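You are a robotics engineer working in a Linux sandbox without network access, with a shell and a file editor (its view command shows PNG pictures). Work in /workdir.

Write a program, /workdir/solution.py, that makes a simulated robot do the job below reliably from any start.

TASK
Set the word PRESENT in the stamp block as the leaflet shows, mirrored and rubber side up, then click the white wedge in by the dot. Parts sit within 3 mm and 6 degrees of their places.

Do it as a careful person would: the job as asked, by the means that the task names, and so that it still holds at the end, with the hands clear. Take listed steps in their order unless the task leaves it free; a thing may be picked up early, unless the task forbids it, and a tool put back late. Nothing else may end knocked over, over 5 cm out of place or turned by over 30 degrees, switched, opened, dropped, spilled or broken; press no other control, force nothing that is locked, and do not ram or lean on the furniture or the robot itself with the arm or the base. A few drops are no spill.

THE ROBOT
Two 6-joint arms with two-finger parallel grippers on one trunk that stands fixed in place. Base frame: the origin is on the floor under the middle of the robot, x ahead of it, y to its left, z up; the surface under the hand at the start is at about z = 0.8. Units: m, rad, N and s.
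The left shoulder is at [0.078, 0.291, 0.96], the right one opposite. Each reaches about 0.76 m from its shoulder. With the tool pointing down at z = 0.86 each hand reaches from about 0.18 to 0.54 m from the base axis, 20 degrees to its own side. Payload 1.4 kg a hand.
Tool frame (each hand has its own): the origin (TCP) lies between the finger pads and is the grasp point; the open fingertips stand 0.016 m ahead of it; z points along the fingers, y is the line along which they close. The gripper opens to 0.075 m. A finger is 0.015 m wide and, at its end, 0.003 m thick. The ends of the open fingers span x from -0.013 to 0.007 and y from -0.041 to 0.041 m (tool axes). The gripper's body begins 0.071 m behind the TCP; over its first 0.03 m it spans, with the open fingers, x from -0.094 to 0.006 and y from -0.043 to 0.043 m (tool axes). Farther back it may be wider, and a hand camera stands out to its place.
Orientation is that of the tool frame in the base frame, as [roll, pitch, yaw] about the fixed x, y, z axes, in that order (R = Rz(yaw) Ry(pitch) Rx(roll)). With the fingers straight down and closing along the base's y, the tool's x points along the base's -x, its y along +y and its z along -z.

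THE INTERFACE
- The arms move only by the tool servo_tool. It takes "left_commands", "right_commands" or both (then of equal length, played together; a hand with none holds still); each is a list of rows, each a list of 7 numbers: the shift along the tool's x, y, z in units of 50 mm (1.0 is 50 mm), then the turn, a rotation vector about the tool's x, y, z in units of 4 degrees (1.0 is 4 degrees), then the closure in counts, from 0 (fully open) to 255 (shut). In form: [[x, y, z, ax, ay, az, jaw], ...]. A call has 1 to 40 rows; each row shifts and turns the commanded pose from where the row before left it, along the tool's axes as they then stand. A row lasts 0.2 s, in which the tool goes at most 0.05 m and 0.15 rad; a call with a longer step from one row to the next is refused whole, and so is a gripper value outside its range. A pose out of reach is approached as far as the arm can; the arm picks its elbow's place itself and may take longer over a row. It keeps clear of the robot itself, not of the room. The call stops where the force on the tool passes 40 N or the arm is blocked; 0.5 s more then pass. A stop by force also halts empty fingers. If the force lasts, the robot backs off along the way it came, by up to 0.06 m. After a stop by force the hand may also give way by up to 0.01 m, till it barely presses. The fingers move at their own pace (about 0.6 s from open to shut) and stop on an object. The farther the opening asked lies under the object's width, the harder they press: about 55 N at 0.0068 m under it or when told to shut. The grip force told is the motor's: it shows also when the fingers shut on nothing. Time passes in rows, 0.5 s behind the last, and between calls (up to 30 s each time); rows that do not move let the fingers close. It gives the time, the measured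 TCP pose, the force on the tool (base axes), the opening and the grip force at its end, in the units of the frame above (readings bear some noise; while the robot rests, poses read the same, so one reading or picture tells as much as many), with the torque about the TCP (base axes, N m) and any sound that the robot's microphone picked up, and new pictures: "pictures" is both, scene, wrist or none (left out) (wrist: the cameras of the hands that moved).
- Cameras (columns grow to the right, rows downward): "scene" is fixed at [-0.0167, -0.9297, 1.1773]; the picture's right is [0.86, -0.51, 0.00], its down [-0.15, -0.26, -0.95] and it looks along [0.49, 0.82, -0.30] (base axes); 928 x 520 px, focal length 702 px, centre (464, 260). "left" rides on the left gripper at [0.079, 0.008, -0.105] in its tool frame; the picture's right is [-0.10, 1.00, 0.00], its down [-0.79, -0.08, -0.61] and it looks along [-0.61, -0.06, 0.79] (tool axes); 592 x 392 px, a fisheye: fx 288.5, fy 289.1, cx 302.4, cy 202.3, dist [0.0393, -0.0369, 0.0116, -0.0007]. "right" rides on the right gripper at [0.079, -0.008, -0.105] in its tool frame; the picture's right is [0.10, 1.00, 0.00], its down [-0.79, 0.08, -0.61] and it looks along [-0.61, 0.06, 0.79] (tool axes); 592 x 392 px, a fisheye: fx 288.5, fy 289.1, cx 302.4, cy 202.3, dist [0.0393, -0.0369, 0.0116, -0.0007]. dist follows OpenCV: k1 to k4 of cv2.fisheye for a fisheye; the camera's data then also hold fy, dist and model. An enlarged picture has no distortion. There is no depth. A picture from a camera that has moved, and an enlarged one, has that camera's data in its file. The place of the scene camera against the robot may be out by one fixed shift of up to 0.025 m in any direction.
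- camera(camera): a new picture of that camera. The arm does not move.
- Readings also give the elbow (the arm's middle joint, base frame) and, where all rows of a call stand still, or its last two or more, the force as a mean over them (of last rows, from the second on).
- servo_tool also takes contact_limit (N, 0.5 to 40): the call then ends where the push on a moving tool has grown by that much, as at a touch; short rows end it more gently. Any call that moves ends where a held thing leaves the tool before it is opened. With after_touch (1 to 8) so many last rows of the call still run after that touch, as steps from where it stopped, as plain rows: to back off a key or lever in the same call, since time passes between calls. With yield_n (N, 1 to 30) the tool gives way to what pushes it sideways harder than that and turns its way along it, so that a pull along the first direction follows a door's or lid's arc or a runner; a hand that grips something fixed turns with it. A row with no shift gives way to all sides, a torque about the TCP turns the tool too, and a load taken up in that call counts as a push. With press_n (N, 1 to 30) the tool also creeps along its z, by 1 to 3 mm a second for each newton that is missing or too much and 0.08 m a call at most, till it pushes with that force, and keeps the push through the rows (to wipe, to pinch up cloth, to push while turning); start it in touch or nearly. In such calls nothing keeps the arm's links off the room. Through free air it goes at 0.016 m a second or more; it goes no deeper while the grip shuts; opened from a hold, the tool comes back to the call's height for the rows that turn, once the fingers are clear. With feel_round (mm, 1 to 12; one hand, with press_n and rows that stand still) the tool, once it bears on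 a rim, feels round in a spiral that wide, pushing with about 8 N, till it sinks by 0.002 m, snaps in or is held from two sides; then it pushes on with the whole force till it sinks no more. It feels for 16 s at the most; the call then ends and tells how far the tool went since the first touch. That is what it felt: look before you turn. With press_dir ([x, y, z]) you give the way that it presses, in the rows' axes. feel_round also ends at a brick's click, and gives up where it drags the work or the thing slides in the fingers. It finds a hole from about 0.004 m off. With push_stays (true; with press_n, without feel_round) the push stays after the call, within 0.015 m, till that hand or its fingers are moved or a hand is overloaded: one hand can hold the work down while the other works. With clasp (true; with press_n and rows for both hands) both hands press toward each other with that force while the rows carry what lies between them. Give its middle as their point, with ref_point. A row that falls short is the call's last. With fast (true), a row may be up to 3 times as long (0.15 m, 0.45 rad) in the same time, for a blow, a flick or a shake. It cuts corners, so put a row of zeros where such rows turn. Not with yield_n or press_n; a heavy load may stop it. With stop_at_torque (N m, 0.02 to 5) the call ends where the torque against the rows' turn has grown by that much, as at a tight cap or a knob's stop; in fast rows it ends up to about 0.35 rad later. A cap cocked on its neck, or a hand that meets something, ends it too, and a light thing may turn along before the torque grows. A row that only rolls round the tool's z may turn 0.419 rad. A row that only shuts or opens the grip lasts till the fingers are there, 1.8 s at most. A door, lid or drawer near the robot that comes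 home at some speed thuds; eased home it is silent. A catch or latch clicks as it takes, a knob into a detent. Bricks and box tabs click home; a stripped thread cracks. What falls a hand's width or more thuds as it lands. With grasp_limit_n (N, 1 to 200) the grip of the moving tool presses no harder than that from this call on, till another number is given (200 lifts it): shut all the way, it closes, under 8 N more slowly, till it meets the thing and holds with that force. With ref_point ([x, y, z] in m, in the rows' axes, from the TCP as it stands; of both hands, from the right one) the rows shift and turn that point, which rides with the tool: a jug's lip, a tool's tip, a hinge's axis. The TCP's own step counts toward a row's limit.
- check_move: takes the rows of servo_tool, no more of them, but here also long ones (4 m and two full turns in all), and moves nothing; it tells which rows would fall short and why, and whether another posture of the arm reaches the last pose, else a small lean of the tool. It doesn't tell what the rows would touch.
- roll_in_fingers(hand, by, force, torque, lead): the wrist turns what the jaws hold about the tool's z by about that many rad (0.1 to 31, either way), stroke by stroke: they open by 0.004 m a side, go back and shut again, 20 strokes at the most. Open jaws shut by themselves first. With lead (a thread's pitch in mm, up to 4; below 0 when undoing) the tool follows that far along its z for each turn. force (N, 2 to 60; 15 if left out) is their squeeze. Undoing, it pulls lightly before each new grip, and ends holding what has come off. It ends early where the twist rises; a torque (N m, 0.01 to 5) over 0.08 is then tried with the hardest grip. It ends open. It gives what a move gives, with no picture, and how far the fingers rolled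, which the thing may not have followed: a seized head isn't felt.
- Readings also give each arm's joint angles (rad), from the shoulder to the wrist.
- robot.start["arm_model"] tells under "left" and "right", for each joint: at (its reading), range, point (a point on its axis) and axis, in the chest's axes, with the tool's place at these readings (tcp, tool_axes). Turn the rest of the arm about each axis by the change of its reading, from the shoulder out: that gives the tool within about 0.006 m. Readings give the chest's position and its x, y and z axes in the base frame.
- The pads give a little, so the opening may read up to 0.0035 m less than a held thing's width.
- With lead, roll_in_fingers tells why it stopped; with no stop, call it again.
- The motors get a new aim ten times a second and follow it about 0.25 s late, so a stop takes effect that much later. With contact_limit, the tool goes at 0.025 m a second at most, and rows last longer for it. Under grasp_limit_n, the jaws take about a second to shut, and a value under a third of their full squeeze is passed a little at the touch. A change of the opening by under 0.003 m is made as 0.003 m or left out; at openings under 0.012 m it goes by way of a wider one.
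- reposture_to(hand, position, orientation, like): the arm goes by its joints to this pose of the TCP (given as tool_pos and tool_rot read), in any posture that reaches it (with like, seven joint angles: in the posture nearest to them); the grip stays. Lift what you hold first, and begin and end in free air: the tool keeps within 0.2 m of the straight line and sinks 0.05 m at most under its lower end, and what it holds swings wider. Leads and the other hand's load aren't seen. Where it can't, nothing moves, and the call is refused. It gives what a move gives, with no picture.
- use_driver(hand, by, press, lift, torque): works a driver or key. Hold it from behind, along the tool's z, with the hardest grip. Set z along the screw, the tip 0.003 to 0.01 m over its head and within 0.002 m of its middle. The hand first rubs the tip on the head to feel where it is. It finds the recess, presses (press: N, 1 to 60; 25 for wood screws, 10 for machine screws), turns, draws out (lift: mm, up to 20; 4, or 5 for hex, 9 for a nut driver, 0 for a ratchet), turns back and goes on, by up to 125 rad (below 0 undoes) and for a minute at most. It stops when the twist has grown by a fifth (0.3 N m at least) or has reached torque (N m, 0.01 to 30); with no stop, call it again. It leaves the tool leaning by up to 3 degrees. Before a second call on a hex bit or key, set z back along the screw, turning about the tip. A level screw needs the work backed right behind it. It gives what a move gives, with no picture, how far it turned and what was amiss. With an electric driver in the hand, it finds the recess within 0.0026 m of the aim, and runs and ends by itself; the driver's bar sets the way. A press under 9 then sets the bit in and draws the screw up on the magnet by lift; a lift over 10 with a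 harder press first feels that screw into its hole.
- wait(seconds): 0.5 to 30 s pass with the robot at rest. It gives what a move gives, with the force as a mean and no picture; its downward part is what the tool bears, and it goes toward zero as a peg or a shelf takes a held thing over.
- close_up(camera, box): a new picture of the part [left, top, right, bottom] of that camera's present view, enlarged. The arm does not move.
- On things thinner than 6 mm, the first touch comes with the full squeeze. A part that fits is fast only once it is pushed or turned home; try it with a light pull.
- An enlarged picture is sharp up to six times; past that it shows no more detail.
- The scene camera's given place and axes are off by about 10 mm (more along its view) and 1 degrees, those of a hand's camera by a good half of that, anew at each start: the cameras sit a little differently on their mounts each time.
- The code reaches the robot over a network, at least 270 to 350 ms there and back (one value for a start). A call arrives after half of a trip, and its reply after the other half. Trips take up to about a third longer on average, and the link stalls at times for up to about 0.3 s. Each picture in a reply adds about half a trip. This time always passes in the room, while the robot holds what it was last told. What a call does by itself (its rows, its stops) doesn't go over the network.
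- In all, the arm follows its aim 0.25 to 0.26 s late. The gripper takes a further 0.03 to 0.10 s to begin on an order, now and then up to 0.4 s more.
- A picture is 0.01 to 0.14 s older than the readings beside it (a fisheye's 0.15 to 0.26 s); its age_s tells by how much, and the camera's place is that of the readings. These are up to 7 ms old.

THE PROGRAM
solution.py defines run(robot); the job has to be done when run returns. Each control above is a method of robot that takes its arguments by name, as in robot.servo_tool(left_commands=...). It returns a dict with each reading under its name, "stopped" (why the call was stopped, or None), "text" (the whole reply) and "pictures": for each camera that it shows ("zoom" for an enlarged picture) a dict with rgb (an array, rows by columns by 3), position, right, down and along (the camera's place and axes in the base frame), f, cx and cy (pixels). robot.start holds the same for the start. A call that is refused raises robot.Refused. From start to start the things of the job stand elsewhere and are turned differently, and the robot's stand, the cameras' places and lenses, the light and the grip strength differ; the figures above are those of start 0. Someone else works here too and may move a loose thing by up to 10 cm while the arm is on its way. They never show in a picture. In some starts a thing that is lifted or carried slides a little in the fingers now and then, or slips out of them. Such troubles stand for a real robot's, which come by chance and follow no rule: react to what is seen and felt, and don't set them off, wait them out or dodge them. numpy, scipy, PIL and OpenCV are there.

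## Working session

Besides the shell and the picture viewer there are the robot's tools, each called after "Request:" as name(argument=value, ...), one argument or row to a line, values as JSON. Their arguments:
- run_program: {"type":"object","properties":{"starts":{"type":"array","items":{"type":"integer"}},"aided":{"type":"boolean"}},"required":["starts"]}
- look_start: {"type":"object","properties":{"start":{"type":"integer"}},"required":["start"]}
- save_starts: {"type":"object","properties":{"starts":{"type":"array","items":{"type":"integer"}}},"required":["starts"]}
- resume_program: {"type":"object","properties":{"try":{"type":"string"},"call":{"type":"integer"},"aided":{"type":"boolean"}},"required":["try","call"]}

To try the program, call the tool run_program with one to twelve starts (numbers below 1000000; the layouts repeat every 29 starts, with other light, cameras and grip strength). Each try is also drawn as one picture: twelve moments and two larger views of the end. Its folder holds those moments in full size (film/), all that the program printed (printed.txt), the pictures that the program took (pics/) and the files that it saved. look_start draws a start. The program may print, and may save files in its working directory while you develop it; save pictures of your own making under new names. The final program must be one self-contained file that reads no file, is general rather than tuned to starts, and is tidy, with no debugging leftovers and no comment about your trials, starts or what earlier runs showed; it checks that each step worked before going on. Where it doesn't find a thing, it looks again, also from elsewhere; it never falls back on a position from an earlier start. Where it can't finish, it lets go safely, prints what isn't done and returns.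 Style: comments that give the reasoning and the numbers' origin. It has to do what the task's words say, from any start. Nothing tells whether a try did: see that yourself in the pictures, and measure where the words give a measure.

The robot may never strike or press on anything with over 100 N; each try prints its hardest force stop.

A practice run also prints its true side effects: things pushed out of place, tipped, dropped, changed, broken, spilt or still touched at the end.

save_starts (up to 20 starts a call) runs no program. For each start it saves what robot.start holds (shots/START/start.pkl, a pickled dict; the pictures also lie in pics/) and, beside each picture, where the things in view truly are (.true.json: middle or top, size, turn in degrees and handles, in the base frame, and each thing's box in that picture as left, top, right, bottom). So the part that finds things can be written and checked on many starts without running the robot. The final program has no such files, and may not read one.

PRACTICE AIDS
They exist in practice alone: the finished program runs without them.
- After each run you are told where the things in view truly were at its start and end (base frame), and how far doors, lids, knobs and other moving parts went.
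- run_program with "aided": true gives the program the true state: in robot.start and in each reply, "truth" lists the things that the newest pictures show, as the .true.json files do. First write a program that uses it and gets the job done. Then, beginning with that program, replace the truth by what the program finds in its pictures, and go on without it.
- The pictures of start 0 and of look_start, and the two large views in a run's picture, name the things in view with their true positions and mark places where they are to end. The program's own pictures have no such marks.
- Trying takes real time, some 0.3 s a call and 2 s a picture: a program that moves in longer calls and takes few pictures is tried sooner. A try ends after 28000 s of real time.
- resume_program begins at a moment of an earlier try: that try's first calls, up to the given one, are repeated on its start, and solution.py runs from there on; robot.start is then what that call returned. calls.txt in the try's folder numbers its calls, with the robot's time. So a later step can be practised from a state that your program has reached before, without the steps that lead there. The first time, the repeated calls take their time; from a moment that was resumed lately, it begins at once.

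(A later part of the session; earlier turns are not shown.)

```bash
cd /workdir; cat src/2_things.py src/3_view.py
```

```text
# ---------------------------------------------------------------------------------------------
# The things, as measured in close-ups
# ---------------------------------------------------------------------------------------------

BLOCK_X, BLOCK_Y = 0.025, 0.0875                  # half sizes
SLOT_X, SLOT_Y, SLOT_Z = 0.0116, 0.0686, -0.009   # half sizes, and the floor
BOARD_MID, BOARD_X, BOARD_Y, BOARD_Z = -0.03, 0.105, 0.23, -0.024
TABLE_Z = -0.033
DOT_Y, DOT_RADIUS = -0.078, 0.0052
CLEAT_X, CLEAT_Y, CLEAT_Z = 0.033, 0.096, -0.016  # the cleats round the block's corners
PART_Y = 0.011                                    # every part is 22 mm across the slot

# Colour as hue (degrees) and saturation in the plane of View.chroma.
COLOURS = {"orange": (62, 1.36), "blue": (250, 0.82), "red": (31, 1.17), "green": (137, 0.74),
           "yellow": (80, 1.42), "teal": (202, 0.69), "pink": (11, 0.69), "purple": (316, 0.51)}
BOARD_CHROMA = np.array([0.095, 0.247])

# The rubber letters seen from above, hence mirrored: loops of x, y in tenths of a millimetre.
GLYPHS = {
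    "T": ["-67,85 67,85 67,55 17,55 17,-85 -17,-85 -17,55 -67,55"],
    "N": ["-84,85 -48,85 -48,-25 54,85 84,85 84,-85 48,-85 48,25 -54,-85 -84,-85"],
    "E": ["-56,85 59,85 59,-85 -59,-85 -59,-55 18,-55 18,-15 -54,-15 -54,15 18,15 18,55 -56,55"],
    "S": ["-9,86 -32,80 -46,71 -46,34 -21,50 -6,55 12,51 17,41 10,29 -26,7 -45,-10 -54,-38 -48,-59 "
          "-34,-75 -18,-83 4,-86 30,-80 52,-66 52,-24 31,-43 8,-54 -10,-51 -17,-38 -10,-25 28,-1 "
          "45,14 54,40 50,58 34,76 16,83"],
    "R": ["72,85 4,85 -13,78 -26,67 -35,51 -36,26 -31,11 -14,-6 -74,-85 -30,-85 6,-34 20,-21 36,-19 "
          "36,-85 72,-85", "36,53 36,16 20,16 6,22 1,34 5,46 18,53"],
    "P": ["62,85 -8,85 -27,82 -43,75 -55,63 -63,45 -62,17 -54,2 -41,-9 -22,-15 24,-18 24,-85 62,-85",
          "22,52 22,16 -7,16 -17,20 -23,33 -18,47 -4,52"],
    "L": ["14,85 47,85 47,-85 -48,-85 -48,-53 14,-53"],
    "A": ["-10,85 10,85 78,-85 46,-85 27,-41 -27,-41 -46,-85 -78,-85", "0,32 13,-6 -13,-6"],
}

# The leaflet's order, from the slot's far end to the dot: letter, colour, width.
WORD = [("T", "orange", 0.018), ("N", "blue", 0.021), ("E", "red", 0.016), ("S", "green", 0.015),
        ("E", "red", 0.016), ("R", "yellow", 0.019), ("P", "teal", 0.017), ("wedge", None, 0.014)]
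SPARES = [("L", "pink", 0.014), ("A", "purple", 0.020)]


def ground(points):
    """Height of the table, the board, the cleats or the block under the points."""
    x, y = np.abs(points[..., 0]), np.abs(points[..., 1])
    z = np.where((np.abs(points[..., 0] - BOARD_MID) < BOARD_X) & (y < BOARD_Y), BOARD_Z, TABLE_Z)
    z = np.where((x < CLEAT_X) & (y < CLEAT_Y) & (y > SLOT_Y) & (x > 0.008), CLEAT_Z, z)
    z = np.where((x < BLOCK_X) & (y < BLOCK_Y), 0.0, z)
    # The slot counts as a little larger, or a part seen slightly off in it would be put on its rim.
    return np.where((x < SLOT_X + 0.0012) & (y < SLOT_Y + 0.002), SLOT_Z, z)


class Fixture:
    """The edges of the block and its board, against which every picture is placed."""

    def __init__(self):
        turn = np.arange(16) * np.pi / 8
        dot = np.c_[DOT_RADIUS * np.cos(turn), DOT_Y + DOT_RADIUS * np.sin(turn), np.full(16, 0.0008)]
        groups = {"rim": outline(rectangle(BLOCK_X, BLOCK_Y, 0), 0.003),
                  "foot": outline(rectangle(BLOCK_X, BLOCK_Y, BOARD_Z + 0.001), 0.004),
                  "slot": outline(rectangle(SLOT_X, SLOT_Y, 0), 0.003),
                  "floor": outline(rectangle(SLOT_X, SLOT_Y, SLOT_Z), 0.005),
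                  "dot": outline(dot, 0.01),
                  "board": outline(rectangle(BOARD_X, BOARD_Y, BOARD_Z, BOARD_MID), 0.008),
                  "board foot": outline(rectangle(BOARD_X, BOARD_Y, TABLE_Z + 0.0018, BOARD_MID), 0.012)}
        self.edges = np.vstack(list(groups.values()))
        self.names = np.concatenate([[name] * len(edges) for name, edges in groups.items()])
        self.short = np.abs(self.edges[:, 3]) > 0.5             # those across the slot
        self.solids = [solid(grid((BOARD_MID - BOARD_X, BOARD_MID + BOARD_X), (-BOARD_Y, BOARD_Y),
                                  (TABLE_Z, BOARD_Z)))]
        for s in (1, -1):
            self.solids += [solid(grid((s * SLOT_X, s * BLOCK_X), (-BLOCK_Y, BLOCK_Y), (BOARD_Z, 0))),
                            solid(grid((-BLOCK_X, BLOCK_X), (s * SLOT_Y, s * BLOCK_Y), (BOARD_Z, 0)))]
            self.solids += [solid(grid((s * 0.008, s * CLEAT_X), (t * SLOT_Y, t * CLEAT_Y), (BOARD_Z, CLEAT_Z)))
                            for t in (1, -1)]


FIXTURE = Fixture()
BODY, OUTSIDE, PLATE, RUBBER = range(4)           # what a spot of a picture may show
CORNER, PLATE_FOOT, LETTER_FOOT, LETTER_TOP = range(4)             # kinds of edges
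BODY_TOP, PLATE_TOP = 0.0088, 0.0105              # of a stamp, from its middle


class Part:
    """A stamp or the wedge. Its frame: x along its width, y up the letter, z to the rubber side."""

    def __init__(self, name, colour, width):
        self.name, self.colour = name, colour
        self.pose = None                          # where it was last seen; None once it is lifted
        self.lost = True                          # it is neither there nor in a hand
        self.detail = 0                           # pixels to the millimetre in the picture that gave the pose
        self.seated = False
        self.tried = []                           # hands and tool orientations that failed to take it
        self.sought = []                          # from where it has been looked for
        self.symmetric = name in ("N", "wedge")   # alike after a half turn about z
        a, b = width / 2, PART_Y
        if colour:    # a body with a chamfered foot, then a pale plate, then the rubber letter
            c, top, taper, inset = 0.012, BODY_TOP, 0.0012, 0.0012
        else:         # the wedge tapers on all sides toward its foot
            c, top, taper, inset = 0.010, 0.010, 0.004, 0.0025
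        self.half = np.array([a, b, c])
        rings = [rectangle(a - inset, b - inset, -c), rectangle(a, b, taper - c), rectangle(a, b, top)]
        plate = [rectangle(a - 0.001, b - 0.001, z) for z in (BODY_TOP, PLATE_TOP)] * bool(colour)
        self.pieces = [solid(np.vstack(piece)) for piece in (rings, plate) if piece]
        self.solid = solid(np.vstack(rings + plate))
        loops = [np.array([pair.split(",") for pair in loop.split()], np.float32) * 1e-4
                 for loop in GLYPHS.get(name, [])]

        # Points on its edges, each with its kind and the normals of the two faces that meet there.
        edges = [outline(ring, 0.002) for ring in rings]
        edges += [segment(p, q, 0.002) for low, high in zip(rings, rings[1:]) for p, q in zip(low, high)]
        edges, body = np.vstack(edges), self.pieces[0]
        self.skin = np.vstack([edges[:, :3], rectangle(a * 0.6, b * 0.7, c)])
        groups = [(edges, CORNER, body[np.argsort(-(edges[:, :3] @ body[:, :3].T + body[:, 3]))[:, :2], :3])]
        raised = [(ring, PLATE_FOOT) for ring in plate[:1]]
        for k, loop in enumerate(loops):          # anticlockwise, but a hole clockwise
            loop = loop if (cv2.contourArea(loop * 1e3, True) > 0) == (k == 0) else loop[::-1]
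            raised += [(np.c_[loop, np.full(len(loop), z)], kind) for z, kind in ((PLATE_TOP, LETTER_FOOT), (c, LETTER_TOP))]
        for ring, kind in raised:
            edges = outline(ring, 0.002)
            groups.append((edges, kind, np.stack(np.broadcast_arrays(np.cross(edges[:, 3:], UP), UP), 1)))
        self.edges = np.vstack([edges for edges, _, _ in groups])
        self.kinds = np.concatenate([[kind] * len(edges) for edges, kind, _ in groups])
        self.faces = np.vstack([faces for _, _, faces in groups])

        # Spots on its faces: place, normal and what they show.
        spread = np.linspace(-0.75, 0.75, 4)
        heights = (top + taper - c) / 2 + spread * (top - taper + c) / 2
        spots = [(grid(spread * (a - inset), spread * (b - inset), [-c]), -UP, BODY)]
        for s in (1, -1):
            spots += [(grid([s * a], spread * b, heights), (s, 0, 0), BODY),
                      (grid(spread * a, [s * b], heights), (0, s, 0), BODY)]
            if colour:
                spots += [(grid([s * (a - 0.001)], spread * b, [0.0098]), (s, 0, 0), PLATE),
                          (grid(spread * a, [s * (b - 0.001)], [0.0098]), (0, s, 0), PLATE)]
        if not colour:
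            spots.append((grid(spread * a, spread * b, [top]), UP, BODY))
        if loops:
            points = grid(np.linspace(0.0018 - a, a - 0.0018, 9), np.linspace(0.0018 - b, b - 0.0018, 12), [0])
            inside = np.array([[cv2.pointPolygonTest(loop * 1e3, (x * 1e3, y * 1e3), True) for loop in loops]
                               for x, y, _ in points])             # in mm
            inside = (inside * ([1] + [-1] * (len(loops) - 1))).min(1)
            spots += [(points[inside > 0.3] + c * UP, UP, RUBBER), (points[inside < -0.5] + 0.011 * UP, UP, PLATE)]
        self.spots = np.vstack([points for points, _, _ in spots])
        self.normals = np.vstack([np.tile(normal, (len(points), 1)) for points, normal, _ in spots])
        self.shows = np.concatenate([[shows] * len(points) for points, _, shows in spots])

    def settled(self, T):
        """The pose raised or lowered until the part rests on what is under it."""
        points = apply(T, self.skin * 0.999)
        T = T.copy()
        T[..., 2, 3] += (ground(points) - points[..., 2]).max(-1)
        return T


def finger_solids(opening):
    """The gripper as far as it shows in its own camera (tool frame)."""
    # Sections of a finger: z, front x, back x, thickness.
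    sections = [(0.016, 0.006, -0.006, 0.003), (-0.012, 0.007, -0.027, 0.008), (-0.062, 0.008, -0.07, 0.027)]
    solids = [solid(grid((-0.094, 0.008), (-0.06, 0.06), (-0.1, -0.058)))]
    for s, pair in product((1, -1), zip(sections, sections[1:])):
        solids.append(solid([[x, s * y, z] for z, front, back, thick in pair for x in (front, back)
                             for y in (opening / 2, opening / 2 + thick)]))
    return solids
# ---------------------------------------------------------------------------------------------
# Pictures
# ---------------------------------------------------------------------------------------------

NUDGES = twist(np.eye(6) * 1e-5)


def sample(image, pixels):
    """The image between its pixels, at places given in an array of any shape."""
    flat = np.asarray(pixels, np.float32).reshape(-1, 2)
    sheet = np.resize(flat, (len(flat) // 1024 + 1, 1024, 2))      # remap wants a 2-D table
    values = cv2.remap(image, sheet, None, cv2.INTER_LINEAR, borderMode=cv2.BORDER_REPLICATE)
    channels = image.shape[2:]
    return values.reshape((-1,) + channels)[:len(flat)].reshape(pixels.shape[:-1] + channels)


def blur(image, sigma):
    return cv2.GaussianBlur(image, (0, 0), sigma)


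class View:
    """A picture of a hand camera, with the camera's pose and the fingers that stand in it."""

    def __init__(self, picture, camera_pose, fingers):
        self.rgb = picture["rgb"].astype(np.float32)
        self.focal = np.array([picture["f"], picture.get("fy", picture["f"])])
        self.centre = np.array([picture["cx"], picture["cy"]])
        self.dist = picture["dist"] if picture.get("model") == "fisheye" else None
        self.pose = camera_pose
        self.fingers = fingers                    # solids in the camera's frame
        self.placed = False                       # whether the block and board in it bear that pose out
        self.board_colour = np.array([160.0, 145.0, 118.0])        # until balance() has measured it

    @property
    def eye(self):
        return self.pose[:3, 3]

    @cached_property
    def tone(self):
        """The root of the brightness, in which the grain is about as strong in shade as in light."""
        return np.sqrt(blur(self.rgb, max(0.6, self.focal[0] / 1100)) + 4)

    @cached_property
    def grain(self):
        """The steepness of the tone where the picture shows no edge."""
        return np.median(norm(self.tone[2::3, ::3] - self.tone[:-2:3, ::3], axis=-1)) / 2 + 0.004

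    def bend(self, angle):
        """The distance from the picture's centre, in focal lengths, of a ray at this angle."""
        if self.dist is None:
            return np.tan(np.minimum(angle, 1.5))
        return angle * (1 + angle ** 2 * np.polyval(self.dist[::-1], angle ** 2))

    def pixels(self, points):
        local = (points - self.eye) @ self.pose[:3, :3]
        off_axis = np.hypot(local[..., :1], local[..., 1:2]) + 1e-12
        return local[..., :2] / off_axis * self.bend(np.arctan2(off_axis, local[..., 2:])) * self.focal + self.centre

    def sees(self, points, solids=()):
        """Which points lie in the picture, behind neither the fingers nor the given solids."""
        pixels = self.pixels(points)
        ok = ((pixels > 4) & (pixels < np.array(self.rgb.shape[1::-1]) - 5)).all(-1)
        if self.dist is not None:
            ok &= norm(pixels - self.centre, axis=-1) < 296         # the fisheye's corners are black
        ok &= ~hidden(self.eye, points, carried(self.pose, self.fingers), skin=0.002)
        return ok & ~hidden(self.eye, points, solids)

    def scale(self, point):
        """Pixels to the millimetre at that point."""
        return self.focal[0] / norm(point - self.eye) / 1000

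    def balance(self):
        """Measures the board's colour, against which all others are judged."""
        points = grid(np.linspace(-0.13, 0.07, 21), np.linspace(-0.22, 0.22, 45), [BOARD_Z])
        points = points[self.sees(points, FIXTURE.solids)]
        if len(points) > 20:
            self.board_colour = np.median(sample(self.rgb, self.pixels(points)), 0)

    def chroma(self, rgb):
        """Log ratios red/green and yellow/blue, zero on grey, and log brightness against the board."""
        logs = np.log((rgb + 6) / (self.board_colour + 6))
        return logs @ np.array([[1, 0.5], [-1, 0.5], [0, -1]]) + BOARD_CHROMA, logs.mean(-1)

    def likeness(self, rgb, colour):
        """How far each pixel looks like a part's body, like anything else, like plate, like rubber."""
        chroma, brightness = self.chroma(rgb)
        saturation = norm(chroma, axis=-1)
        if colour is None:
            # The wedge is paler than the board, though its shaded sides take on the board's tint.
            body = np.maximum(ramp(saturation, 0.22, 0.14), ramp(saturation, 0.45, 0.35) * ramp(brightness, -0.15, -0.3))
            body *= ramp(brightness, -1.3, -0.9)
        else:
            hue, full = COLOURS[colour]
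            along = chroma @ [np.cos(rad(hue)), np.sin(rad(hue))]
            across = np.abs(chroma @ [-np.sin(rad(hue)), np.cos(rad(hue))])
            body = ramp(along / full, 0.4, 0.65) * ramp(across, 0.26, 0.14)
        dull = ramp(saturation, 0.6, 0.4)
        return np.stack([body, 1 - body, dull * ramp(brightness, -0.9, -0.4), dull * ramp(brightness, -0.5, -0.9)])

    def edge_normals(self, T, edges):
        """Where the edges of a thing at pose T show, and the picture's direction across them."""
        pixels = self.pixels(apply(T, edges[:, :3]))
        along = unit(self.pixels(apply(T, edges[:, :3] + 1e-4 * edges[:, 3:])) - pixels)
        return pixels, along[:, ::-1] * [1, -1]

    def edge_slopes(self, T, edges, pixels, normals):
        """How those edges move across themselves as the thing shifts and turns in its own frame."""
        return np.einsum("kij,ij->ik", self.pixels(apply(T @ NUDGES, edges[:, :3])) - pixels, normals) * 1e5


def profiles(image, pixels, normals, offsets, length=1.5):
    """The image along each normal, averaged over a short piece of the edge."""
    along = normals[:, ::-1] * [1, -1]
    places = pixels[:, None] + normals[:, None] * offsets[:, None]
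    return np.mean([sample(image, places + along[:, None] * t) for t in np.linspace(-length, length, 5)], 0)


def nearest_peak(response, offsets, spread):
    """Place and height of each row's strongest peak, near ones being preferred."""
    rows = np.arange(len(response))
    before, middle, after = response[:, :-2], response[:, 1:-1], response[:, 2:]
    peaks = np.where((middle >= before) & (middle >= after), middle, 0)
    k = (peaks * np.exp(-0.5 * (offsets[1:-1] / spread) ** 2)).argmax(1)
    a, b, c = before[rows, k], middle[rows, k], after[rows, k]
    between = np.clip(0.5 * (a - c) / np.minimum(a - 2 * b + c, -1e-9), -0.5, 0.5)
    return offsets[k + 1] + between * (offsets[1] - offsets[0]), peaks[rows, k]


def find_edges(view, pixels, normals, reach, length=1.5):
    """The offset (pixels) and steepness (tone to the pixel) of the edge within reach of each place."""
    step = max(0.5, reach / 12)
    offsets = np.arange(-np.ceil(reach / step) - 2, np.ceil(reach / step) + 3) * step
    tones = profiles(view.tone, pixels, normals, offsets, length)
    return nearest_peak(norm(tones[:, 2:] - tones[:, :-2], axis=-1) / (2 * step), offsets[1:-1], 0.7 * reach)


def robust_step(slopes, offsets, weights, scale, prior, pull):
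    """Least squares that drop offsets far beyond scale; prior (information) draws the step to pull."""
    step = np.zeros(len(prior))
    for slack in (4, 2, 1, 1, 1):
        w = weights / (1 + ((offsets - slopes @ step) / (scale * slack)) ** 2) ** 2 / scale ** 2
        information = slopes.T @ (slopes * w[:, None]) + prior
        step = np.linalg.solve(information, slopes.T @ (w * offsets) + prior @ pull)
    return step, information


def firmness(spread, axes=np.eye(3)):
    """The information of a shift and a turn that are known to these spreads along the given axes."""
    both = np.kron(np.eye(2), axes)
    return both @ np.diag(1 / np.asarray(spread) ** 2) @ both.T
```

```bash
cd /workdir; cat src/4_find.py
```

```text
# ---------------------------------------------------------------------------------------------
# Finding a part's pose
# ---------------------------------------------------------------------------------------------

def resting_turns(leaning):
    """Orientations 15 degrees apart: flat on each face and, if leaning, also resting on an edge."""
    tilts = rad(np.arange(0, 360, 15 if leaning else 90))
    turns = np.concatenate([rot(0, tilts), rot(1, tilts), rot(1, np.pi / 2) @ rot(2, tilts)])
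    turns = turns[np.unique(turns[:, 2].round(3) + 0.0, axis=0, return_index=True)[1]]
    return (rot(2, rad(np.arange(0, 360, 15)))[:, None] @ turns).reshape(-1, 3, 3)


def lean(T):
    """The angle by which a part is off resting flat on a face."""
    return np.arccos(np.abs(T[..., 2, :3]).max(-1).clip(0, 1))


def flattened(T, up=UP):
    """The pose turned the shortest way until a face looks straight up."""
    along = up @ T[:3, :3]
    axis = np.abs(along).argmax()
    about = unit(np.cross(T[:3, axis] * np.sign(along[axis]), up))
    turn = Rotation.from_rotvec(about * np.arccos(min(1, abs(along[axis])))).as_matrix()
    return pose(turn @ T[:3, :3], T[:3, 3])


def by_a_step(point, radius):
    """Whether a part within radius (mm) of the point could lean on a step of the ground."""
    span = np.linspace(-1, 1, 5) * (radius + 14) / 1000
    return np.ptp(ground(point + grid(span, span, [0]))) > 0


def facing(part, eyes):
    """For eyes in the part's frame: which edges show, which of them border it, and how squarely
    each spot is seen."""
    turned = np.einsum("...ei,efi->...ef", unit(eyes[..., None, :] - part.edges[:, :3]), part.faces) > 0.05
    one, both = turned[..., 0] != turned[..., 1], turned.all(-1)
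    shown = np.select([part.kinds == CORNER, part.kinds == LETTER_TOP], [one | both, one & turned[..., 1]], both)
    square = np.einsum("...si,si->...s", unit(eyes[..., None, :] - part.spots), part.normals).clip(0)
    return shown, one & (part.kinds == CORNER), square


def feature_maps(view, part, axes, distance, half, solids):
    """A square of the picture, as a camera with these axes would show it at a pixel to the
    millimetre: four maps of likeness, then eight of straight sharp edges, one for each direction."""
    span = (np.arange(6 * half + 3) - 3 * half - 1) / 3000          # worked out three times finer
    points = view.eye + np.stack(np.broadcast_arrays(span, span[:, None], distance), -1) @ axes.T
    pixels = view.pixels(points)
    tone = sample(view.tone, pixels)
    size = (2 * half + 1,) * 2
    maps = [cv2.resize(m, size, interpolation=cv2.INTER_AREA) for m in view.likeness(tone ** 2 - 4, part.colour)]
    dx, dy = (cv2.Sobel(tone, -1, *order, scale=1 / 8) for order in ((1, 0), (0, 1)))
    for angle in np.arange(8) * np.pi / 8:
        c, s = np.cos(angle), np.sin(angle)
        y, x = np.mgrid[-6:7, -6:7]
        line = np.exp(-0.5 * ((x * c + y * s) / 0.6) ** 2 - 0.5 * ((y * c - x * s) / 3) ** 2)
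        line = (line / line.sum()).astype(np.float32)
        across = norm(cv2.filter2D(dy * np.float32(c) - dx * np.float32(s), -1, line.T[::-1]), axis=-1)
        along = cv2.filter2D(norm(dx * np.float32(c) + dy * np.float32(s), axis=-1), -1, line.T[::-1])
        sharp = (across - blur(across, 4)).clip(0)                  # leaves out soft shadows
        maps.append(blur(cv2.dilate(sharp / (sharp + along + 0.02), np.ones((3, 3))), 1.5)[1::3, 1::3])
    maps = np.array(maps, np.float32)
    seen = view.sees(points[1::3, 1::3].reshape(-1, 3), solids).reshape(size)
    return np.where(seen, maps, np.float32([0.5] * 4 + [0.2] * 8)[:, None, None])


def rough_poses(view, part, turns, near, radius, solids=()):
    """Slides the part in each orientation over the picture as a template, within radius (mm) of a
    point. Gives each one's best score and pose; how far off it is, this cannot tell."""
    ahead = unit(near - view.eye)
    right = unit(np.cross(ahead, view.pose[:3, 1]))
    axes, distance = np.c_[right, np.cross(ahead, right), ahead], norm(near - view.eye)
    half = radius + 24                             # no part reaches 24 mm from its middle
    maps = feature_maps(view, part, axes, distance, half, solids)

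    def project(points):
        local = points @ np.swapaxes(turns, 1, 2) @ axes
        return local[..., :2] * 1000 * distance / (distance + local[..., 2:])

    shown, border, square = facing(part, (view.eye - near) @ turns)
    places = project(part.edges[:, :3])
    along = project(part.edges[:, :3] + 1e-4 * part.edges[:, 3:]) - places
    direction = np.round(np.arctan2(along[..., 1], along[..., 0]) * 8 / np.pi).astype(int) % 8
    length = shown * norm(along, axis=-1)
    terms = [(places, 4 + direction, length / length.sum(1, keepdims=True)),
             (project(part.spots), part.shows, square / square.sum(1, keepdims=True) * (1 if part.colour else 0.3))]
    if part.colour:
        terms.append((places + 2 * unit(places), OUTSIDE, 0.6 * border / border.sum(1, keepdims=True)))
    side = 2 * half + 1
    cells = np.hstack([(kind * side + half + at[..., 1].round()) * side + half + at[..., 0].round()
                       for at, kind, _ in terms]).astype(int)
    weights = np.hstack([weight for _, _, weight in terms])
    rows, columns = np.nonzero(weights)
    used, which = np.unique(cells[rows, columns], return_inverse=True)
    templates = sparse.csr_matrix((weights[rows, columns].astype(np.float32), (rows, which)))
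    shifts = np.array([s for s in product(range(-radius, radius + 1), repeat=2) if np.hypot(*s) <= radius])
    scores = templates @ maps.ravel()[used[:, None] + shifts @ [1, side]]
    rays = np.c_[shifts[scores.argmax(1)] / 1000, np.full(len(turns), distance)] @ axes.T
    return scores.max(1), pose(turns, view.eye + rays)


def difference(part, A, B):
    """How far the part's corners lie apart between two poses."""
    corners = grid((-1, 1), (-1, 1), (-1, 1)) * part.half
    twins = [corners, corners * [-1, -1, 1]][:1 + part.symmetric]
    return min(norm(apply(A, corners) - apply(B, twin), axis=-1).max() for twin in twins)


def ranked(entries):
    """Tuples that begin with a score, the highest first."""
    return sorted(entries, key=lambda entry: -entry[0])


def distinct(part, found):
    """Pairs of score and pose, the best first, without those that nearly repeat a better one."""
    kept = []
    for score, T in ranked(found):
        if all(difference(part, T, other) > 0.005 for _, other in kept):
            kept.append((score, T))
    return kept


def shown_edges(view, part, T, solids):
    """The indices of the part's edge points that the view shows, and which of them border it."""
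    eye = apply(inv(T), [view.eye])[0]
    shown, border, _ = facing(part, eye)
    shown &= ~hidden(eye, part.edges[:, :3], part.pieces)
    shown[shown] = view.sees(apply(T, part.edges[shown, :3]), solids)
    return np.flatnonzero(shown), border[shown]


def match_edges(view, part, T, solids, reach):
    """Looks within reach (mm) of each shown edge point for an edge with the right colours on its
    two sides. Gives the offsets (mm), their slopes, how clear each find is and how much it counts."""
    shown, border = shown_edges(view, part, T, solids)
    edges, kinds, (wall, floor) = part.edges[shown], part.kinds[shown], np.swapaxes(part.faces[shown], 0, 1)
    scale = view.scale(T[:3, 3])
    pixels, normals = view.edge_normals(T, edges)
    # The normals are to point away from the body's colour, or away from the dark letter.
    inward = np.where((kinds == PLATE_FOOT)[:, None], wall - floor, np.where((kinds == LETTER_FOOT)[:, None], floor - wall, -wall - floor))
    normals *= -np.sign(((view.pixels(apply(T, edges[:, :3] + 1e-4 * inward)) - pixels) * normals).sum(1))[:, None]

    width = (0.55 if part.colour else 1.1) * scale                 # pixels; the wedge's edges are faint but long
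    reach, beside = max(1.5, reach * scale), max(1.5, width)
    step = max(0.5, reach / 14)
    side = int(np.ceil(beside / step))
    count = int(np.ceil(reach / step)) + 1
    offsets = np.arange(-count - side, count + side + 1) * step
    tones = profiles(view.tone, pixels, normals, offsets, 1.1 * width)
    slope = norm(np.gradient(tones, step, axis=1), axis=-1)
    steepness = slope[:, side:-side]
    body, light = view.likeness(tones ** 2 - 4, part.colour)[BODY], np.log(tones.mean(-1))
    inner, outer = body[:, :-2 * side], body[:, 2 * side:]
    crease, letter = ((kinds == CORNER) & ~border)[:, None], (kinds >= LETTER_FOOT)[:, None]
    if part.colour:
        right = np.where(crease, inner * outer, inner * (1 - 0.85 * outer))
        right = np.where(letter, (1 - inner) * ramp(light[:, 2 * side:] - light[:, :-2 * side], 0, 0.12), right)
        worth = np.where(crease[:, 0], 0.4, 1)     # light may fall alike on the two faces of a crease
    else:
        # The white wedge takes on the tints round it, and the paper is white too. But its edges
        # are sharp, which shadows and the marks on the paper are not.
        right = 0.6 + 0.4 * np.where(crease, np.maximum(inner, outer), inner * (1 - 0.5 * outer))
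        steepness = (steepness - 0.65 * (slope[:, :-2 * side] + slope[:, 2 * side:])).clip(0)
        # The crease of a face seen edge-on would only count that face's outline twice.
        sight = unit(apply(inv(T), [view.eye]) - edges[:, :3])
        worth = np.where(crease[:, 0], 0.8 * ramp(np.minimum((sight * wall).sum(1), (sight * floor).sum(1)), 0.08, 0.25), 1)
    offset, _ = nearest_peak(steepness * (0.03 + right), offsets[side:-side], 0.7 * reach)
    at = np.arange(len(offset)), np.round(offset / step).astype(int).clip(-count, count) + count
    clarity = ramp(steepness[at] / view.grain, 1.5, 5) * ramp(right[at], 0.05, 0.5)
    return offset / scale, view.edge_slopes(T, edges, pixels, normals) / scale, clarity, worth * min(1, scale / 3)


def fit_part(view, part, T, rule, prior, solids, reaches=(2.5, 1.5, 1.0, 0.7)):
    """The pose near T whose edges fit the picture, drawn by prior to the pose that rule(T) gives."""
    for reach in reaches:
        offsets, slopes, clarity, worth = match_edges(view, part, T, solids, reach)
        R, aim = T[:3, :3], rule(T)
        slopes = (slopes.reshape(-1, 2, 3) @ R.T).reshape(-1, 6)
        pull = untwist(pose(aim[:3, :3] @ R.T, aim[:3, 3] - T[:3, 3]))
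        step, _ = robust_step(slopes, offsets, 0.3 * clarity * worth, reach / 3, prior, pull)
        T = pose(twist(step)[:3, :3] @ R, T[:3, 3] + step[:3])
    return T


def fit_resting(view, part, T, solids):
    """Refines the pose of a part that lies on the ground, flat or leaning as it is in T."""
    if lean(T) > 0.05:
        T = fit_part(view, part, T, part.settled, firmness((0.01, 0.01, 0.002, 0.2, 0.2, 0.3)), solids)
    if lean(T) <= 0.05:
        T = fit_part(view, part, T, lambda A: part.settled(flattened(A)),
                     firmness((0.01, 0.01, 0.0005, 0.01, 0.01, 0.3)), solids)
    return T


def edge_share(view, part, T, solids):
    """The share of the part's edges that the picture shows just where this pose has them."""
    offsets, _, clarity, worth = match_edges(view, part, T, solids, 1.0)
    offsets = np.abs(offsets) * min(1, view.scale(T[:3, 3]) / 2)
    near = ramp(offsets, 0.6, 0.25) if part.colour else ramp(offsets, 0.45, 0.15)
    return clarity * near @ worth / (worth.sum() + 8)              # a few points alone prove little


def face_share(view, part, T, solids):
    """The share of the part's faces that look as they should: a stamp's in their colours, which
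    end at its outline; the wedge's plain, whatever tint they take on."""
    scale = view.scale(T[:3, 3])
    _, border, weights = facing(part, apply(inv(T), [view.eye])[0])
    points = apply(T, part.spots)
    if part.colour:
        rim = apply(T, part.edges[border, :3])
        ahead, outward = unit(T[:3, 3] - view.eye), rim - T[:3, 3]
        points = np.vstack([points, rim + 0.0015 * unit(outward - np.outer(outward @ ahead, ahead))])
        shows, weights = np.r_[part.shows, [OUTSIDE] * len(rim)], np.r_[weights, [0.5] * len(rim)]
        right = view.likeness(sample(view.rgb, view.pixels(points)), part.colour)[shows, np.arange(len(points))]
    else:
        ring = view.pixels(points)[:, None] + max(1, scale) * rot(2, np.arange(6) * np.pi / 3)[:, :2, 0]
        right = ramp(norm(sample(view.tone, ring).std(1), axis=-1), 0.5, 0.2)
    weights = weights * view.sees(points, solids) * min(1, scale / 3)
    return right @ weights / (weights.sum() + 4)


def merit(view, part, T, solids):
    """One score for a resting pose. Faces count only as far as edges bear them out, for paper is
    plain all over; and leaning is less likely than lying flat."""
    edges = edge_share(view, part, T, solids)
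    if not part.colour:
        # One face of the wedge passes for all of it seen head-on, so a pose counts the more, the
        # more faces it turns to the camera.
        edges *= 0.6 + 0.4 * ramp(np.abs(unit(apply(inv(T), [view.eye]))), 0.08, 0.25).mean()
    return (edges + min(face_share(view, part, T, solids), edges + 0.25)) / 2 - 0.03 * (lean(T) > 0.1)


def locate(view, part, near, radius, solids):
    """Resting poses within radius (mm) of a point, as pairs of score and pose, the best first."""
    def refined(T):
        T = fit_resting(view, part, T, solids)
        return merit(view, part, T, solids), T

    leaning, eye = by_a_step(near, radius), view.eye
    scores, poses = rough_poses(view, part, resting_turns(leaning), near, radius)
    starts = []
    for T in poses[np.argsort(0.02 * (lean(poses) > 0.1) - scores)[:400]]:
        ray = T[:3, 3] - eye
        for _ in range(3):                         # along the line of sight, onto what it rests on
            T[:3, 3] = eye + ray * (part.settled(T)[2, 3] - eye[2]) / ray[2]
        if all(difference(part, T, other) > 0.005 for other in starts):
            starts.append(T)
            if len(starts) == (16 if leaning else 7):
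                break
    found = ranked(map(refined, starts))
    # The same box may also lie the other way round.
    return distinct(part, found + [refined(found[0][1] @ pose(rot(axis, np.pi))) for axis in range(3)])


def locate_held(view, part, tool, held, solids):
    """How well a held part's edges fit and its pose in the tool frame, given where it was before."""
    def refine(start, spread, reaches):
        T = fit_part(view, part, start, lambda _: start, firmness(spread, tool[:3, :3]), solids, reaches)
        return edge_share(view, part, T, solids), inv(tool) @ T

    before = tool @ held
    stayed = refine(before, (0.0005, 0.0005, 0.0005, 0.01, 0.015, 0.01), (1.2, 0.7, 0.7))
    # Between flat pads it can only slide along them and turn about the line of closing.
    play = 0.02 if np.abs(held[1, :3]).max() > 0.97 else 0.15
    turns = (tool @ pose(rot(1, rad(np.arange(-60, 61, 6)))) @ held)[:, :3, :3]
    scores, poses = rough_poses(view, part, turns, before[:3, 3], 10, solids)
    starts = [before, *poses[np.argsort(-scores)[:4]]]
    if stayed[0] < 0.7:                            # the block's colour can mislead the template
        aside = unit(np.cross(tool[:3, 1], view.eye - before[:3, 3]))
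        starts += [pose(turns[k], before[:3, 3] + shift * aside) for k in (6, 8, 10, 12, 14) for shift in (-0.004, 0, 0.004)]
    slid = [refine(T, (0.003, 0.001, 0.003, play, 0.1, play), (2, 1.5, 1, 0.7, 0.7)) for T in starts]
    # In the shadow over the slot a false pose can gain a tenth, the more the farther it may go;
    # a true slip gains far more.
    gains = [score - stayed[0] - 0.08 - 10 * difference(part, now, held) for score, now in slid]
    return slid[np.argmax(gains)] if max(gains) > 0 else stayed


def locate_near(view, part, T, solids):
    """Score and pose of a part that still lies as in T, but may seem shifted by the arm's error.
    It is not put back on the ground: from a flat angle that would magnify the error."""
    shifted = rough_poses(view, part, T[None, :3, :3], T[:3, 3], 8, solids)[1][0]
    prior = firmness((0.0015, 0.0015, 0.0015, 0.02, 0.02, 0.08))
    poses = [fit_part(view, part, start, lambda _: start, prior, solids) for start in (T, shifted)]
    return ranked((merit(view, part, A, solids), A) for A in poses)[0]
```

```bash
cd /workdir; cat src/6_room.py src/7_hand.py
```

```text
# ---------------------------------------------------------------------------------------------
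# What the arms must keep clear of
# ---------------------------------------------------------------------------------------------

TIP = grid((0.006, -0.0065), (0, 0.003), [0.016])  # a fingertip's corners; y from its inner face


def hand_balls(opening):
    """Balls (x, y, z, radius) in the tool frame that stand for the gripper and its camera. Away
    from the fingertips the radius includes room for a degree or two of error."""
    balls = []
    # Sections of a finger: z, rear x, thickness, radius.
    for z, back, thick, radius in ((0.016, -0.0065, 0.003, 0), (0.008, -0.012, 0.0045, 0), (0, -0.018, 0.006, 0),
                                   (-0.012, -0.027, 0.008, 0.001), (-0.026, -0.041, 0.013, 0.002),
                                   (-0.04, -0.057, 0.019, 0.003), (-0.051, -0.09, 0.022, 0.003)):
        xs = np.linspace(back, 0.006, 2 + int((0.006 - back) / 0.016))
        for s in (1, -1):
            balls += [(x, s * (opening / 2 + thick), z, radius) for x in xs]
            balls += [(x, s * opening / 2, z, radius) for x in (xs[0], xs[-1])]
    balls += [(*p, 0.005) for p in grid(np.linspace(-0.092, 0.004, 5), (-0.045, -0.022, 0, 0.022, 0.045), [-0.068])]
    balls += [(*p, 0.008) for p in grid((-0.09, -0.044, 0.002), (-0.042, 0.042), [-0.09])]
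    balls += [(x, y, z, 0.005) for x, z in ((0.099, -0.114), (0.082, -0.13), (0.086, -0.1)) for y in (-0.017, 0.017)]
    balls += [(x, 0, -0.116, 0.012) for x in (0.015, 0.04, 0.065)]
    balls += [(-0.044, 0, z, 0.038) for z in (-0.11, -0.14, -0.17)]
    return np.array(balls)


# Balls on the forearm and on the wrist's first link, by their place in the chain of links().
ARM_BALLS = {2: np.array([(x, 0, 0.06, 0.045) for x in (0.05, 0.1, 0.15, 0.2, 0.245)]),
             3: np.array([(0.035, 0, 0.04, 0.04), (0.074, 0, 0.06, 0.043), (0.074, 0, 0.0, 0.035)])}


def sheet_corners(leaflet):
    """The leaflet's sheet, taken as 14 mm thick so that it cannot slip between the hand's balls."""
    corners = grid((-0.006, 0.008), (-LEAFLET_HALF - 0.003, LEAFLET_HALF + 0.003), (0, LEAFLET_LENGTH))
    return apply(leaflet @ pose(rot(1, rad(30)), (LEAFLET_FOOT, 0, 0)), corners)


class Room:
    """The surroundings as convex solids."""

    def __init__(self, parts, leaflet, base, parked):
        """parts: those that stand in the way; base: the robot's; parked: the other hand's tool pose."""
        things = [grid((BOARD_MID - BOARD_X, BOARD_MID + BOARD_X), (-BOARD_Y, BOARD_Y), (-0.1, BOARD_Z)),
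                  grid((-BLOCK_X, BLOCK_X), (-BLOCK_Y, BLOCK_Y), (-0.1, 0)),
                  # The painter's things behind the board: pens and a lid close by, then a jar, then bottles.
                  grid((0.145, 0.5), (-0.6, 0.6), (-0.1, TABLE_Z + 0.02)),
                  grid((0.086, 0.5), (0.165, 0.26), (-0.1, TABLE_Z + 0.016)),
                  grid((0.135, 0.5), (0.08, 0.2), (-0.1, TABLE_Z + 0.09)),
                  grid((0.24, 0.5), (-0.6, 0.6), (-0.1, 0.25)),
                  apply(base, grid((0, 0.17), (-0.46, 0.46), (0.8, 0.9))),       # the beam that bears the arms
                  apply(parked, grid((-0.11, 0.11), (-0.07, 0.07), (-0.3, 0.03)))]
        things += [grid((-CLEAT_X, CLEAT_X), (s * SLOT_Y, s * CLEAT_Y), (-0.1, CLEAT_Z)) for s in (1, -1)]
        # A stamp's rubber is narrower than its body, so its box ends at the plate.
        things += [apply(part.pose, grid((-1, 1), (-1, 1), (-1, 0.9)) * part.half) for part in parts]
        # The stand: its sheet, its foot plate, and the space between its two props.
        things += [sheet_corners(leaflet),
                   apply(leaflet, grid((LEAFLET_FOOT, -LEAFLET_FOOT), (-LEAFLET_HALF, LEAFLET_HALF), (-0.1, 0.003))),
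                   apply(leaflet, [(x, y, z) for x, z in ((-0.099, 0), (0.03, 0.22), (0.099, 0)) for y in (-0.135, 0.135)])]
        self.sheet = solid(sheet_corners(leaflet))
        self.things = [(corners.min(0) - 0.07, corners.max(0) + 0.07, solid(corners).astype(np.float32))
                       for corners in things]

    def gaps(self, points):
        """The distance of each point from the nearest solid, up to 7 cm."""
        flat = points.reshape(-1, 3).astype(np.float32)
        x, y, z = np.ascontiguousarray(flat.T)
        gaps = np.minimum(z - TABLE_Z, 0.07)
        for low, high, planes in self.things:
            near = np.flatnonzero((x > low[0]) & (x < high[0]) & (y > low[1]) & (y < high[1]) & (z < high[2]))
            beyond = planes[:, :3] @ flat[near].T + planes[:, 3:]
            gaps[near] = np.minimum(gaps[near], norm(beyond.clip(0), axis=0) + beyond.max(0).clip(None, 0))
        return gaps.reshape(points.shape[:-1])
# ---------------------------------------------------------------------------------------------
# One arm with its gripper and camera
# ---------------------------------------------------------------------------------------------

class Setback(Exception):
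    """A step did not work out; the job looks again and goes on from what it finds."""


FULL_OPENING = 0.075
# A moving joint trails its command by its friction: this far (rad), as measured in slow steps.
LAG = np.array([0.0045, 0.016, 0.009, 0.0095, 0.01, 0.0068])
STIFFNESS = np.array([80, 80, 80, 15, 10, 10])     # N m to the rad, as measured by pressing on the block
# How far the readings may be out before any picture: each joint's zero, the arm's base against
# the block, and a rest at the tool that changes with the posture.
ERROR_SPREAD = np.r_[[0.035] * 6, 0.025, 0.025, 0.012, 0.01, 0.01, 0.1, [0.0015] * 3, [0.007] * 3]
# The board lies loose. Its sliding adds to those errors: a shift, and a turn about a point 0.3 m off.
SLIDE = np.diag(np.r_[[0] * 6, 1, 1, 0, 0, 0, 1 / 0.3, [0] * 6] ** 2)


class Hand:
    """Moves one arm, and learns from its pictures where that arm truly is."""

    def __init__(self, robot, side):
        self.robot, self.side = robot, side
        self.mount = nominal_mount(side)
        self.base = np.eye(4)                      # the base frame in the block's, once that is found
        self.errors, self.covariance = np.zeros(18), np.diag(ERROR_SPREAD ** 2)
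        self.clicked = False
        self.read(robot.start)
        self.command = self.pictured = self.joints
        self.sag = np.zeros(6)                     # the middle of each joint's friction band
        self.heading = np.zeros(6)                 # to which side of that band each joint leans
        self.in_step = False                       # whether command is what the robot aims at
        self.trail = []                            # the last way that it travelled, backwards
        self.jaw = FULL_OPENING
        self.load = None                           # the held part, and its pose in the tool frame
        self.home = ik(side, pose(attitude(0, 8), (0.24, 0.33 * SIDES[side], 1.03)))

    # ----- Where the arm is

    def read(self, reply):
        self.reply = reply
        turn = Rotation.from_euler("xyz", reply[f"{self.side}_tool_rot"]).as_matrix()
        self.reading = pose(turn, reply[f"{self.side}_tool_pos"])
        self.joints = ik(self.side, self.reading)
        self.opening = reply[f"{self.side}_opening"]
        self.clicked |= any(sound in str(reply.get("heard")) for sound in ("snap", "click"))

    def tool_at(self, q, errors=None):
        errors = self.errors if errors is None else errors
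        return twist(errors[..., 6:12]) @ self.base @ fk(self.side, q + errors[..., :6]) @ twist(errors[..., 12:])

    @property
    def tool(self):
        return self.tool_at(self.joints)

    def solve(self, T):
        """The joint readings at which the tool truly stands at T."""
        base = twist(self.errors[6:12]) @ self.base
        return ik(self.side, inv(base) @ T @ inv(twist(self.errors[12:]))) - self.errors[:6]

    def clearances(self, q, room, opening, load=None):
        """The gap between the room and each ball of the arm, the hand and its load."""
        chain = links(self.side, q + self.errors[:6])
        base = twist(self.errors[6:12]) @ self.base
        balls = hand_balls(opening)
        if load:
            corners = grid((-1, 0, 1), (-1, 0, 1), (-1, 1)) * load[0].half
            balls = np.vstack([balls, np.c_[apply(load[1], corners), np.zeros(len(corners))]])
        groups = [(self.tool_at(q), balls)] + [(base @ chain[k], group) for k, group in ARM_BALLS.items()]
        points = np.concatenate([apply(T, group[:, :3]) for T, group in groups], -2)
        return room.gaps(points) - np.concatenate([group[:, 3] for _, group in groups])

    def strain(self, T, room, opening, lift=0.03):
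        """A cost of tool poses: nil with room all round, infinite where the arm cannot stand or
        cannot rise straight up by lift."""
        q = self.solve(T)
        slack = np.minimum(joint_room(q), joint_room(self.solve(pose(p=lift * UP) @ T)))
        cost = np.full(len(T), np.inf)
        # 0.05 rad leave room for the friction band and for small corrections.
        ok = np.flatnonzero(slack > 0.05)
        for chunk in np.array_split(ok, len(ok) // 1500 + 1) if len(ok) else []:
            gaps = self.clearances(q[chunk], room, opening)
            cost[chunk] = np.where(gaps.min(1) > 0.001, 0.25 * (ramp(gaps, 0.008, 0) ** 2).sum(1), np.inf)
        return cost + ramp(slack, 0.2, 0.05) ** 2

    # ----- Seeing

    def view_of(self, picture):
        fingers = carried(inv(self.mount), finger_solids(self.opening))
        return View(picture, self.tool @ self.mount, fingers)

    def picture(self):
        return self.robot.camera(camera=self.side)["pictures"][self.side]

    def look(self, solids):
        """A new picture, placed by the block and board in it."""
        view = self.view_of(self.picture())
        self.place(view, solids)
        return view

    def place(self, view, solids):
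        """Fits a view to the block and lets a Kalman filter put the misfit down to the arm's errors."""
        kept = np.r_[np.ones(12), [np.exp(-norm(self.joints - self.pictured) / 0.5) * 0.9] * 6]
        self.errors = self.errors * kept
        self.covariance = self.covariance * np.outer(kept, kept) + np.diag((1 - kept ** 2) * ERROR_SPREAD ** 2)
        self.pictured = self.joints
        view.pose = self.tool @ self.mount
        slopes = untwist(self.tool_at(self.joints, self.errors + 1e-5 * np.eye(18)) @ inv(self.tool)).T * 1e5
        unsure = np.trace((slopes @ self.covariance @ slopes.T)[:3, :3]) > 0.008 ** 2
        # If no fit holds close by, the board may have been knocked aside; that takes better proof.
        fits = [(False, True, 0), (True, True, 0), (True, True, 0.015), (False, False, 0)]
        for rough, ends, slid in fits[1:2] if unsure else fits:
            covariance = self.covariance + slid ** 2 * SLIDE
            before = slopes @ covariance @ slopes.T
            shift, after, share = fit_fixture(view, before, solids, rough, ends)
            if share > (0.78 if slid else 0.68):
                gain = covariance @ slopes.T @ np.linalg.inv(before)
                self.errors = self.errors + gain @ untwist(inv(shift))
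                self.covariance = covariance - gain @ (before - after) @ gain.T
                view.pose, view.placed = inv(shift) @ view.pose, True
                break
        view.balance()
        log("  place", self.side, "share %.2f" % share, "rough" * rough + "long" * (not ends) + "SLID" * bool(slid), (untwist(inv(self.tool) @ shift @ self.tool) * 1e3).round(1))
        return view.placed

    def enlarge(self, view, point, size):
        """A close-up of size (m) across round a point of the view just taken."""
        half = int(np.clip(view.scale(point) * size * 500, 48, 190))
        limit = np.array(view.rgb.shape[1::-1]) - half
        x, y = np.clip(view.pixels(point), half, limit).astype(int).tolist()
        reply = self.robot.close_up(camera=self.side, box=[x - half, y - half, x + half, y + half])
        zoom = View(reply["pictures"]["zoom"], view.pose, view.fingers)
        zoom.board_colour = view.board_colour
        return zoom

    # ----- Moving

    def rows(self, commands):
        T = fk(self.side, np.vstack([self.command, commands]))
        steps = untwist(inv(T[:-1]) @ T[1:])
        jaw = round(255 * (1 - self.jaw / FULL_OPENING))
        return np.c_[steps[:, :3] / 0.05, np.degrees(steps[:, 3:]) / 4, np.full(len(steps), jaw)].tolist()

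    def send(self, commands, **options):
        """Plays joint commands, a row each. A stop ends it with a Setback."""
        for first in range(0, len(commands), 40):
            batch = commands[first:first + 40]
            try:
                self.read(self.robot.servo_tool(**{f"{self.side}_commands": self.rows(batch)}, **options))
            except self.robot.Refused as refusal:
                raise Setback(f"a move was refused: {refusal}") from None
            self.command = batch[-1]
            if "out of reach" in self.reply["text"]:
                self.in_step = False
            if self.reply["stopped"]:
                self.rest()
                raise Setback(f"the {self.side} arm stopped: {self.reply['stopped']}")

    def rest(self):
        """After the robot has moved by its own rules, its aim is only known to be near the reading."""
        self.command, self.heading, self.in_step = self.joints, np.zeros(6), False

    def get_in_step(self):
        """Rows are relative, so in free air the aim is set anew by an absolute move on the spot."""
        q = np.clip(self.command, JOINT_LOW + 0.02, JOINT_HIGH - 0.02)
        T = fk(self.side, q)
        try:
            self.read(self.robot.reposture_to(
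                hand=self.side, position=T[:3, 3].tolist(), like=self.reply[f"{self.side}_joint angles"],
                orientation=Rotation.from_matrix(T[:3, :3]).as_euler("xyz").tolist()))
            self.command, self.in_step = q, True
        except self.robot.Refused:
            pass

    def between(self, a, b, step):
        """Joint angles from a (left out) to b, at most step apart at the tool. The tool turns
        accordingly slowly, and never by the 0.15 rad that a row is allowed."""
        T = fk(self.side, np.linspace(a, b, 9))
        moves = untwist(inv(T[:-1]) @ T[1:])
        count = 8 * max(norm(moves[:, :3], axis=1).max() / step, norm(moves[:, 3:], axis=1).max() / min(0.13, 6 * step))
        return np.linspace(a, b, int(count) + 2)[1:]

    def follow(self, path, step=0.04, free=True):
        """Goes through joint readings, each command leading its joint by the friction band. A move
        in free air also shows where the middle of that band lies."""
        commands, start, expected = [self.command], self.joints, self.joints
        for q in path:
            self.heading = np.clip(self.heading + (q - start) / 0.0015, -1, 1)
            command = np.clip(q + self.sag + LAG * self.heading, JOINT_LOW + 0.015, JOINT_HIGH - 0.015)
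            if len(commands) > 1 and step > 0.02:  # the arm trails by a row, and would cut the corner
                commands.append(commands[-1])
            commands.extend(self.between(commands[-1], command, step))
            start, expected = q, np.clip(expected, command - self.sag - LAG, command - self.sag + LAG)
        # A gentle end and a row at rest, or the soft arm would still swing in the next picture.
        self.send([*commands[1:-1], *self.between(*commands[-2:], 0.008), commands[-1]])
        log("  follow", ((self.joints - expected) * 1e3).round(), (self.sag * 1e3).round(), free, self.in_step)
        if free and self.in_step:                  # each landing scatters, so it is believed only a little
            self.sag += 0.15 * (expected - self.joints).clip(-0.015, 0.015)

    def straight(self, T, step=0.012, free=True):
        """Moves the tool along a line to T, which has to lie close by."""
        start = self.tool
        move = untwist(inv(start) @ T)
        shares = np.linspace(0, 1, int(norm(move[:3]) / 0.012) + 2)[1:]
        path = self.solve(start @ twist(shares[:, None] * move))
        if joint_room(path).min() < -0.1 or norm(move[3:]) > rad(35):
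            raise Setback("a pose is out of reach")
        self.follow(path, step, free)

    def settle(self, T, tolerance, free=True):
        """Corrects until the fingertips are within tolerance (x, y, z) of their place at T.
        Each move lands up to 2 mm off by chance, so a third correction would be no better."""
        for _ in range(2):
            miss = (self.tool - T)[:3] @ [0, 0, 0.012, 1]
            log("  settle", (miss * 1e3).round(1))
            if (np.abs(miss) > tolerance).any():
                self.straight(T, free=free)

    def push(self, tip, forces):
        """With a point of the tool that already touches, pushes with one force after the other
        and eases off again. Each joint is aimed just as far ahead as its spring needs for that
        force: an aim straight below the tool would also push sideways, by up to a third."""
        slopes = (apply(self.tool_at(self.joints + 1e-5 * np.eye(6)), [tip])[:, 0] - apply(self.tool, [tip])) * 1e5
        commands = [self.command]
        for aim in [*(self.command + forces @ slopes.T / STIFFNESS), self.command]:
            commands += [*self.between(commands[-1], aim, 0.012), aim]
        self.send(commands[1:])

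    def way_out(self, T, height, room, opening):
        """The shift that lifts the tool from T by height, within the plane between the fingers:
        upright if there is room, else aslant, as under the leaning leaflet."""
        upward = UP - T[:3, 1] * T[2, 1]
        upward = upward / upward[2] if upward[2] > 0.5 else UP
        shifts = height * (upward + np.outer((0, 0.35, -0.35, 0.7, -0.7), unit(np.cross(T[:3, 1], UP))))
        q = self.solve(pose(p=shifts[:, None] * np.linspace(0, 1, 5)[:, None]) @ T)
        gaps = self.clearances(q.reshape(-1, 6), room, opening, self.load).reshape(len(shifts), 5, -1)
        lack = (np.minimum(gaps[:, :1], 0.01) - gaps).max((1, 2))      # of 1 cm, or of what there is at T
        return shifts[(lack + 0.001 * np.array([0, 1, 1, 2, 2]) + 0.1 * (-joint_room(q).min(1)).clip(0)).argmin()]

    def rise(self, height, room):
        """Lifts the hand, as far as the joints allow."""
        shift = self.way_out(self.tool, height, room, self.opening)
        path = self.solve(pose(p=np.linspace(0, 1, 5)[1:, None] * shift) @ self.tool)
        path = path[path[:, 2] > 0.3]
        if len(path):
            self.follow(np.clip(path, JOINT_LOW + 0.02, JOINT_HIGH - 0.02), 0.015)

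    def set_jaw(self, opening):
        self.jaw = min(opening, FULL_OPENING)
        self.send([self.command] * 2)

    def is_empty(self):
        """Whether the fingers have shut on nothing: no part is thinner than 14 mm."""
        return self.opening < 0.008

    def route(self, goal, room, opening, margin):
        """The shortest of some simple joint paths to the goal that keeps this far from the room, if any."""
        start, s = self.joints, SIDES[self.side]

        def shifted(q, shift):
            moved = self.solve(pose(p=shift) @ self.tool_at(q))
            return np.clip(moved if moved[2] > 0.3 else q, JOINT_LOW + 0.03, JOINT_HIGH - 0.03)

        def keeps_clear(a, b):
            key = a.tobytes() + b.tobytes()
            if key not in known:
                qs = np.vstack([a, self.between(a, b, 0.012)])
                tools, needed = self.tool_at(qs)[:, :3, 3], margin
                for place, there in ends:          # near the ends, no more room is asked than there is
                    needed = np.minimum(needed, there - 0.003 + margin * norm(tools - place, axis=1)[:, None] / 0.075)
                known[key] = (self.clearances(qs, room, opening, self.load) > needed).all()
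            return known[key]

        known = {}
        ends = [(self.tool_at(q)[:3, 3], self.clearances(q, room, opening, self.load)) for q in (start, goal)]
        # An end is left or reached from above, along the leaflet's slope, or from beside the leaflet.
        shifts = [0.03 * UP, 0.07 * UP, 0.12 * UP, (0.025, 0, 0.04), (0, 0.04, 0.005), (0.01, 0.08, 0.03), (-0.05, 0.02, 0.02)]
        exits, entries = ([[]] + [[q] for q in (shifted(end, shift) for shift in shifts) if keeps_clear(end, q)]
                          for end in (start, goal))
        exits += [self.trail[:k + 1] for k in range(1, len(self.trail))]          # or the way it came
        middles = self.solve(pose(attitude(-25 * s, np.array([15, 25, 25, 25])),
                                  [(-0.1, 0.06 * s, 0.12), (-0.08, 0, 0.16), (-0.15, 0.02 * s, 0.2), (-0.04, -0.05 * s, 0.12)]))
        middles = [[]] + [[q] for q in middles if joint_room(q) > 0.03] + [[shifted((start + goal) / 2, 0.06 * UP)], [self.home]]
        paths = [[start] + out + middle + into + [goal] for out, middle, into in product(exits, middles, entries)]
        for path in sorted(paths, key=lambda path: norm(np.diff(path, axis=0), axis=1).sum()):
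            if all(map(keeps_clear, path, path[1:])):
                return path[1:]
        return None

    def travel(self, goal, room):
        """Goes to the goal with 15 mm to spare all round or, failing that, slowly with 6."""
        if joint_room(goal) < -0.05:
            raise Setback("a pose is out of reach")
        if not self.in_step:
            self.get_in_step()
        for margin, step in ((0.015, 0.04), (0.006, 0.021)):
            path = self.route(goal, room, self.opening if self.load else self.jaw, margin)
            if path:
                self.trail = [self.joints, *path][::-1]
                return self.follow(path, step)
        raise Setback(f"the {self.side} arm has no free way")
```

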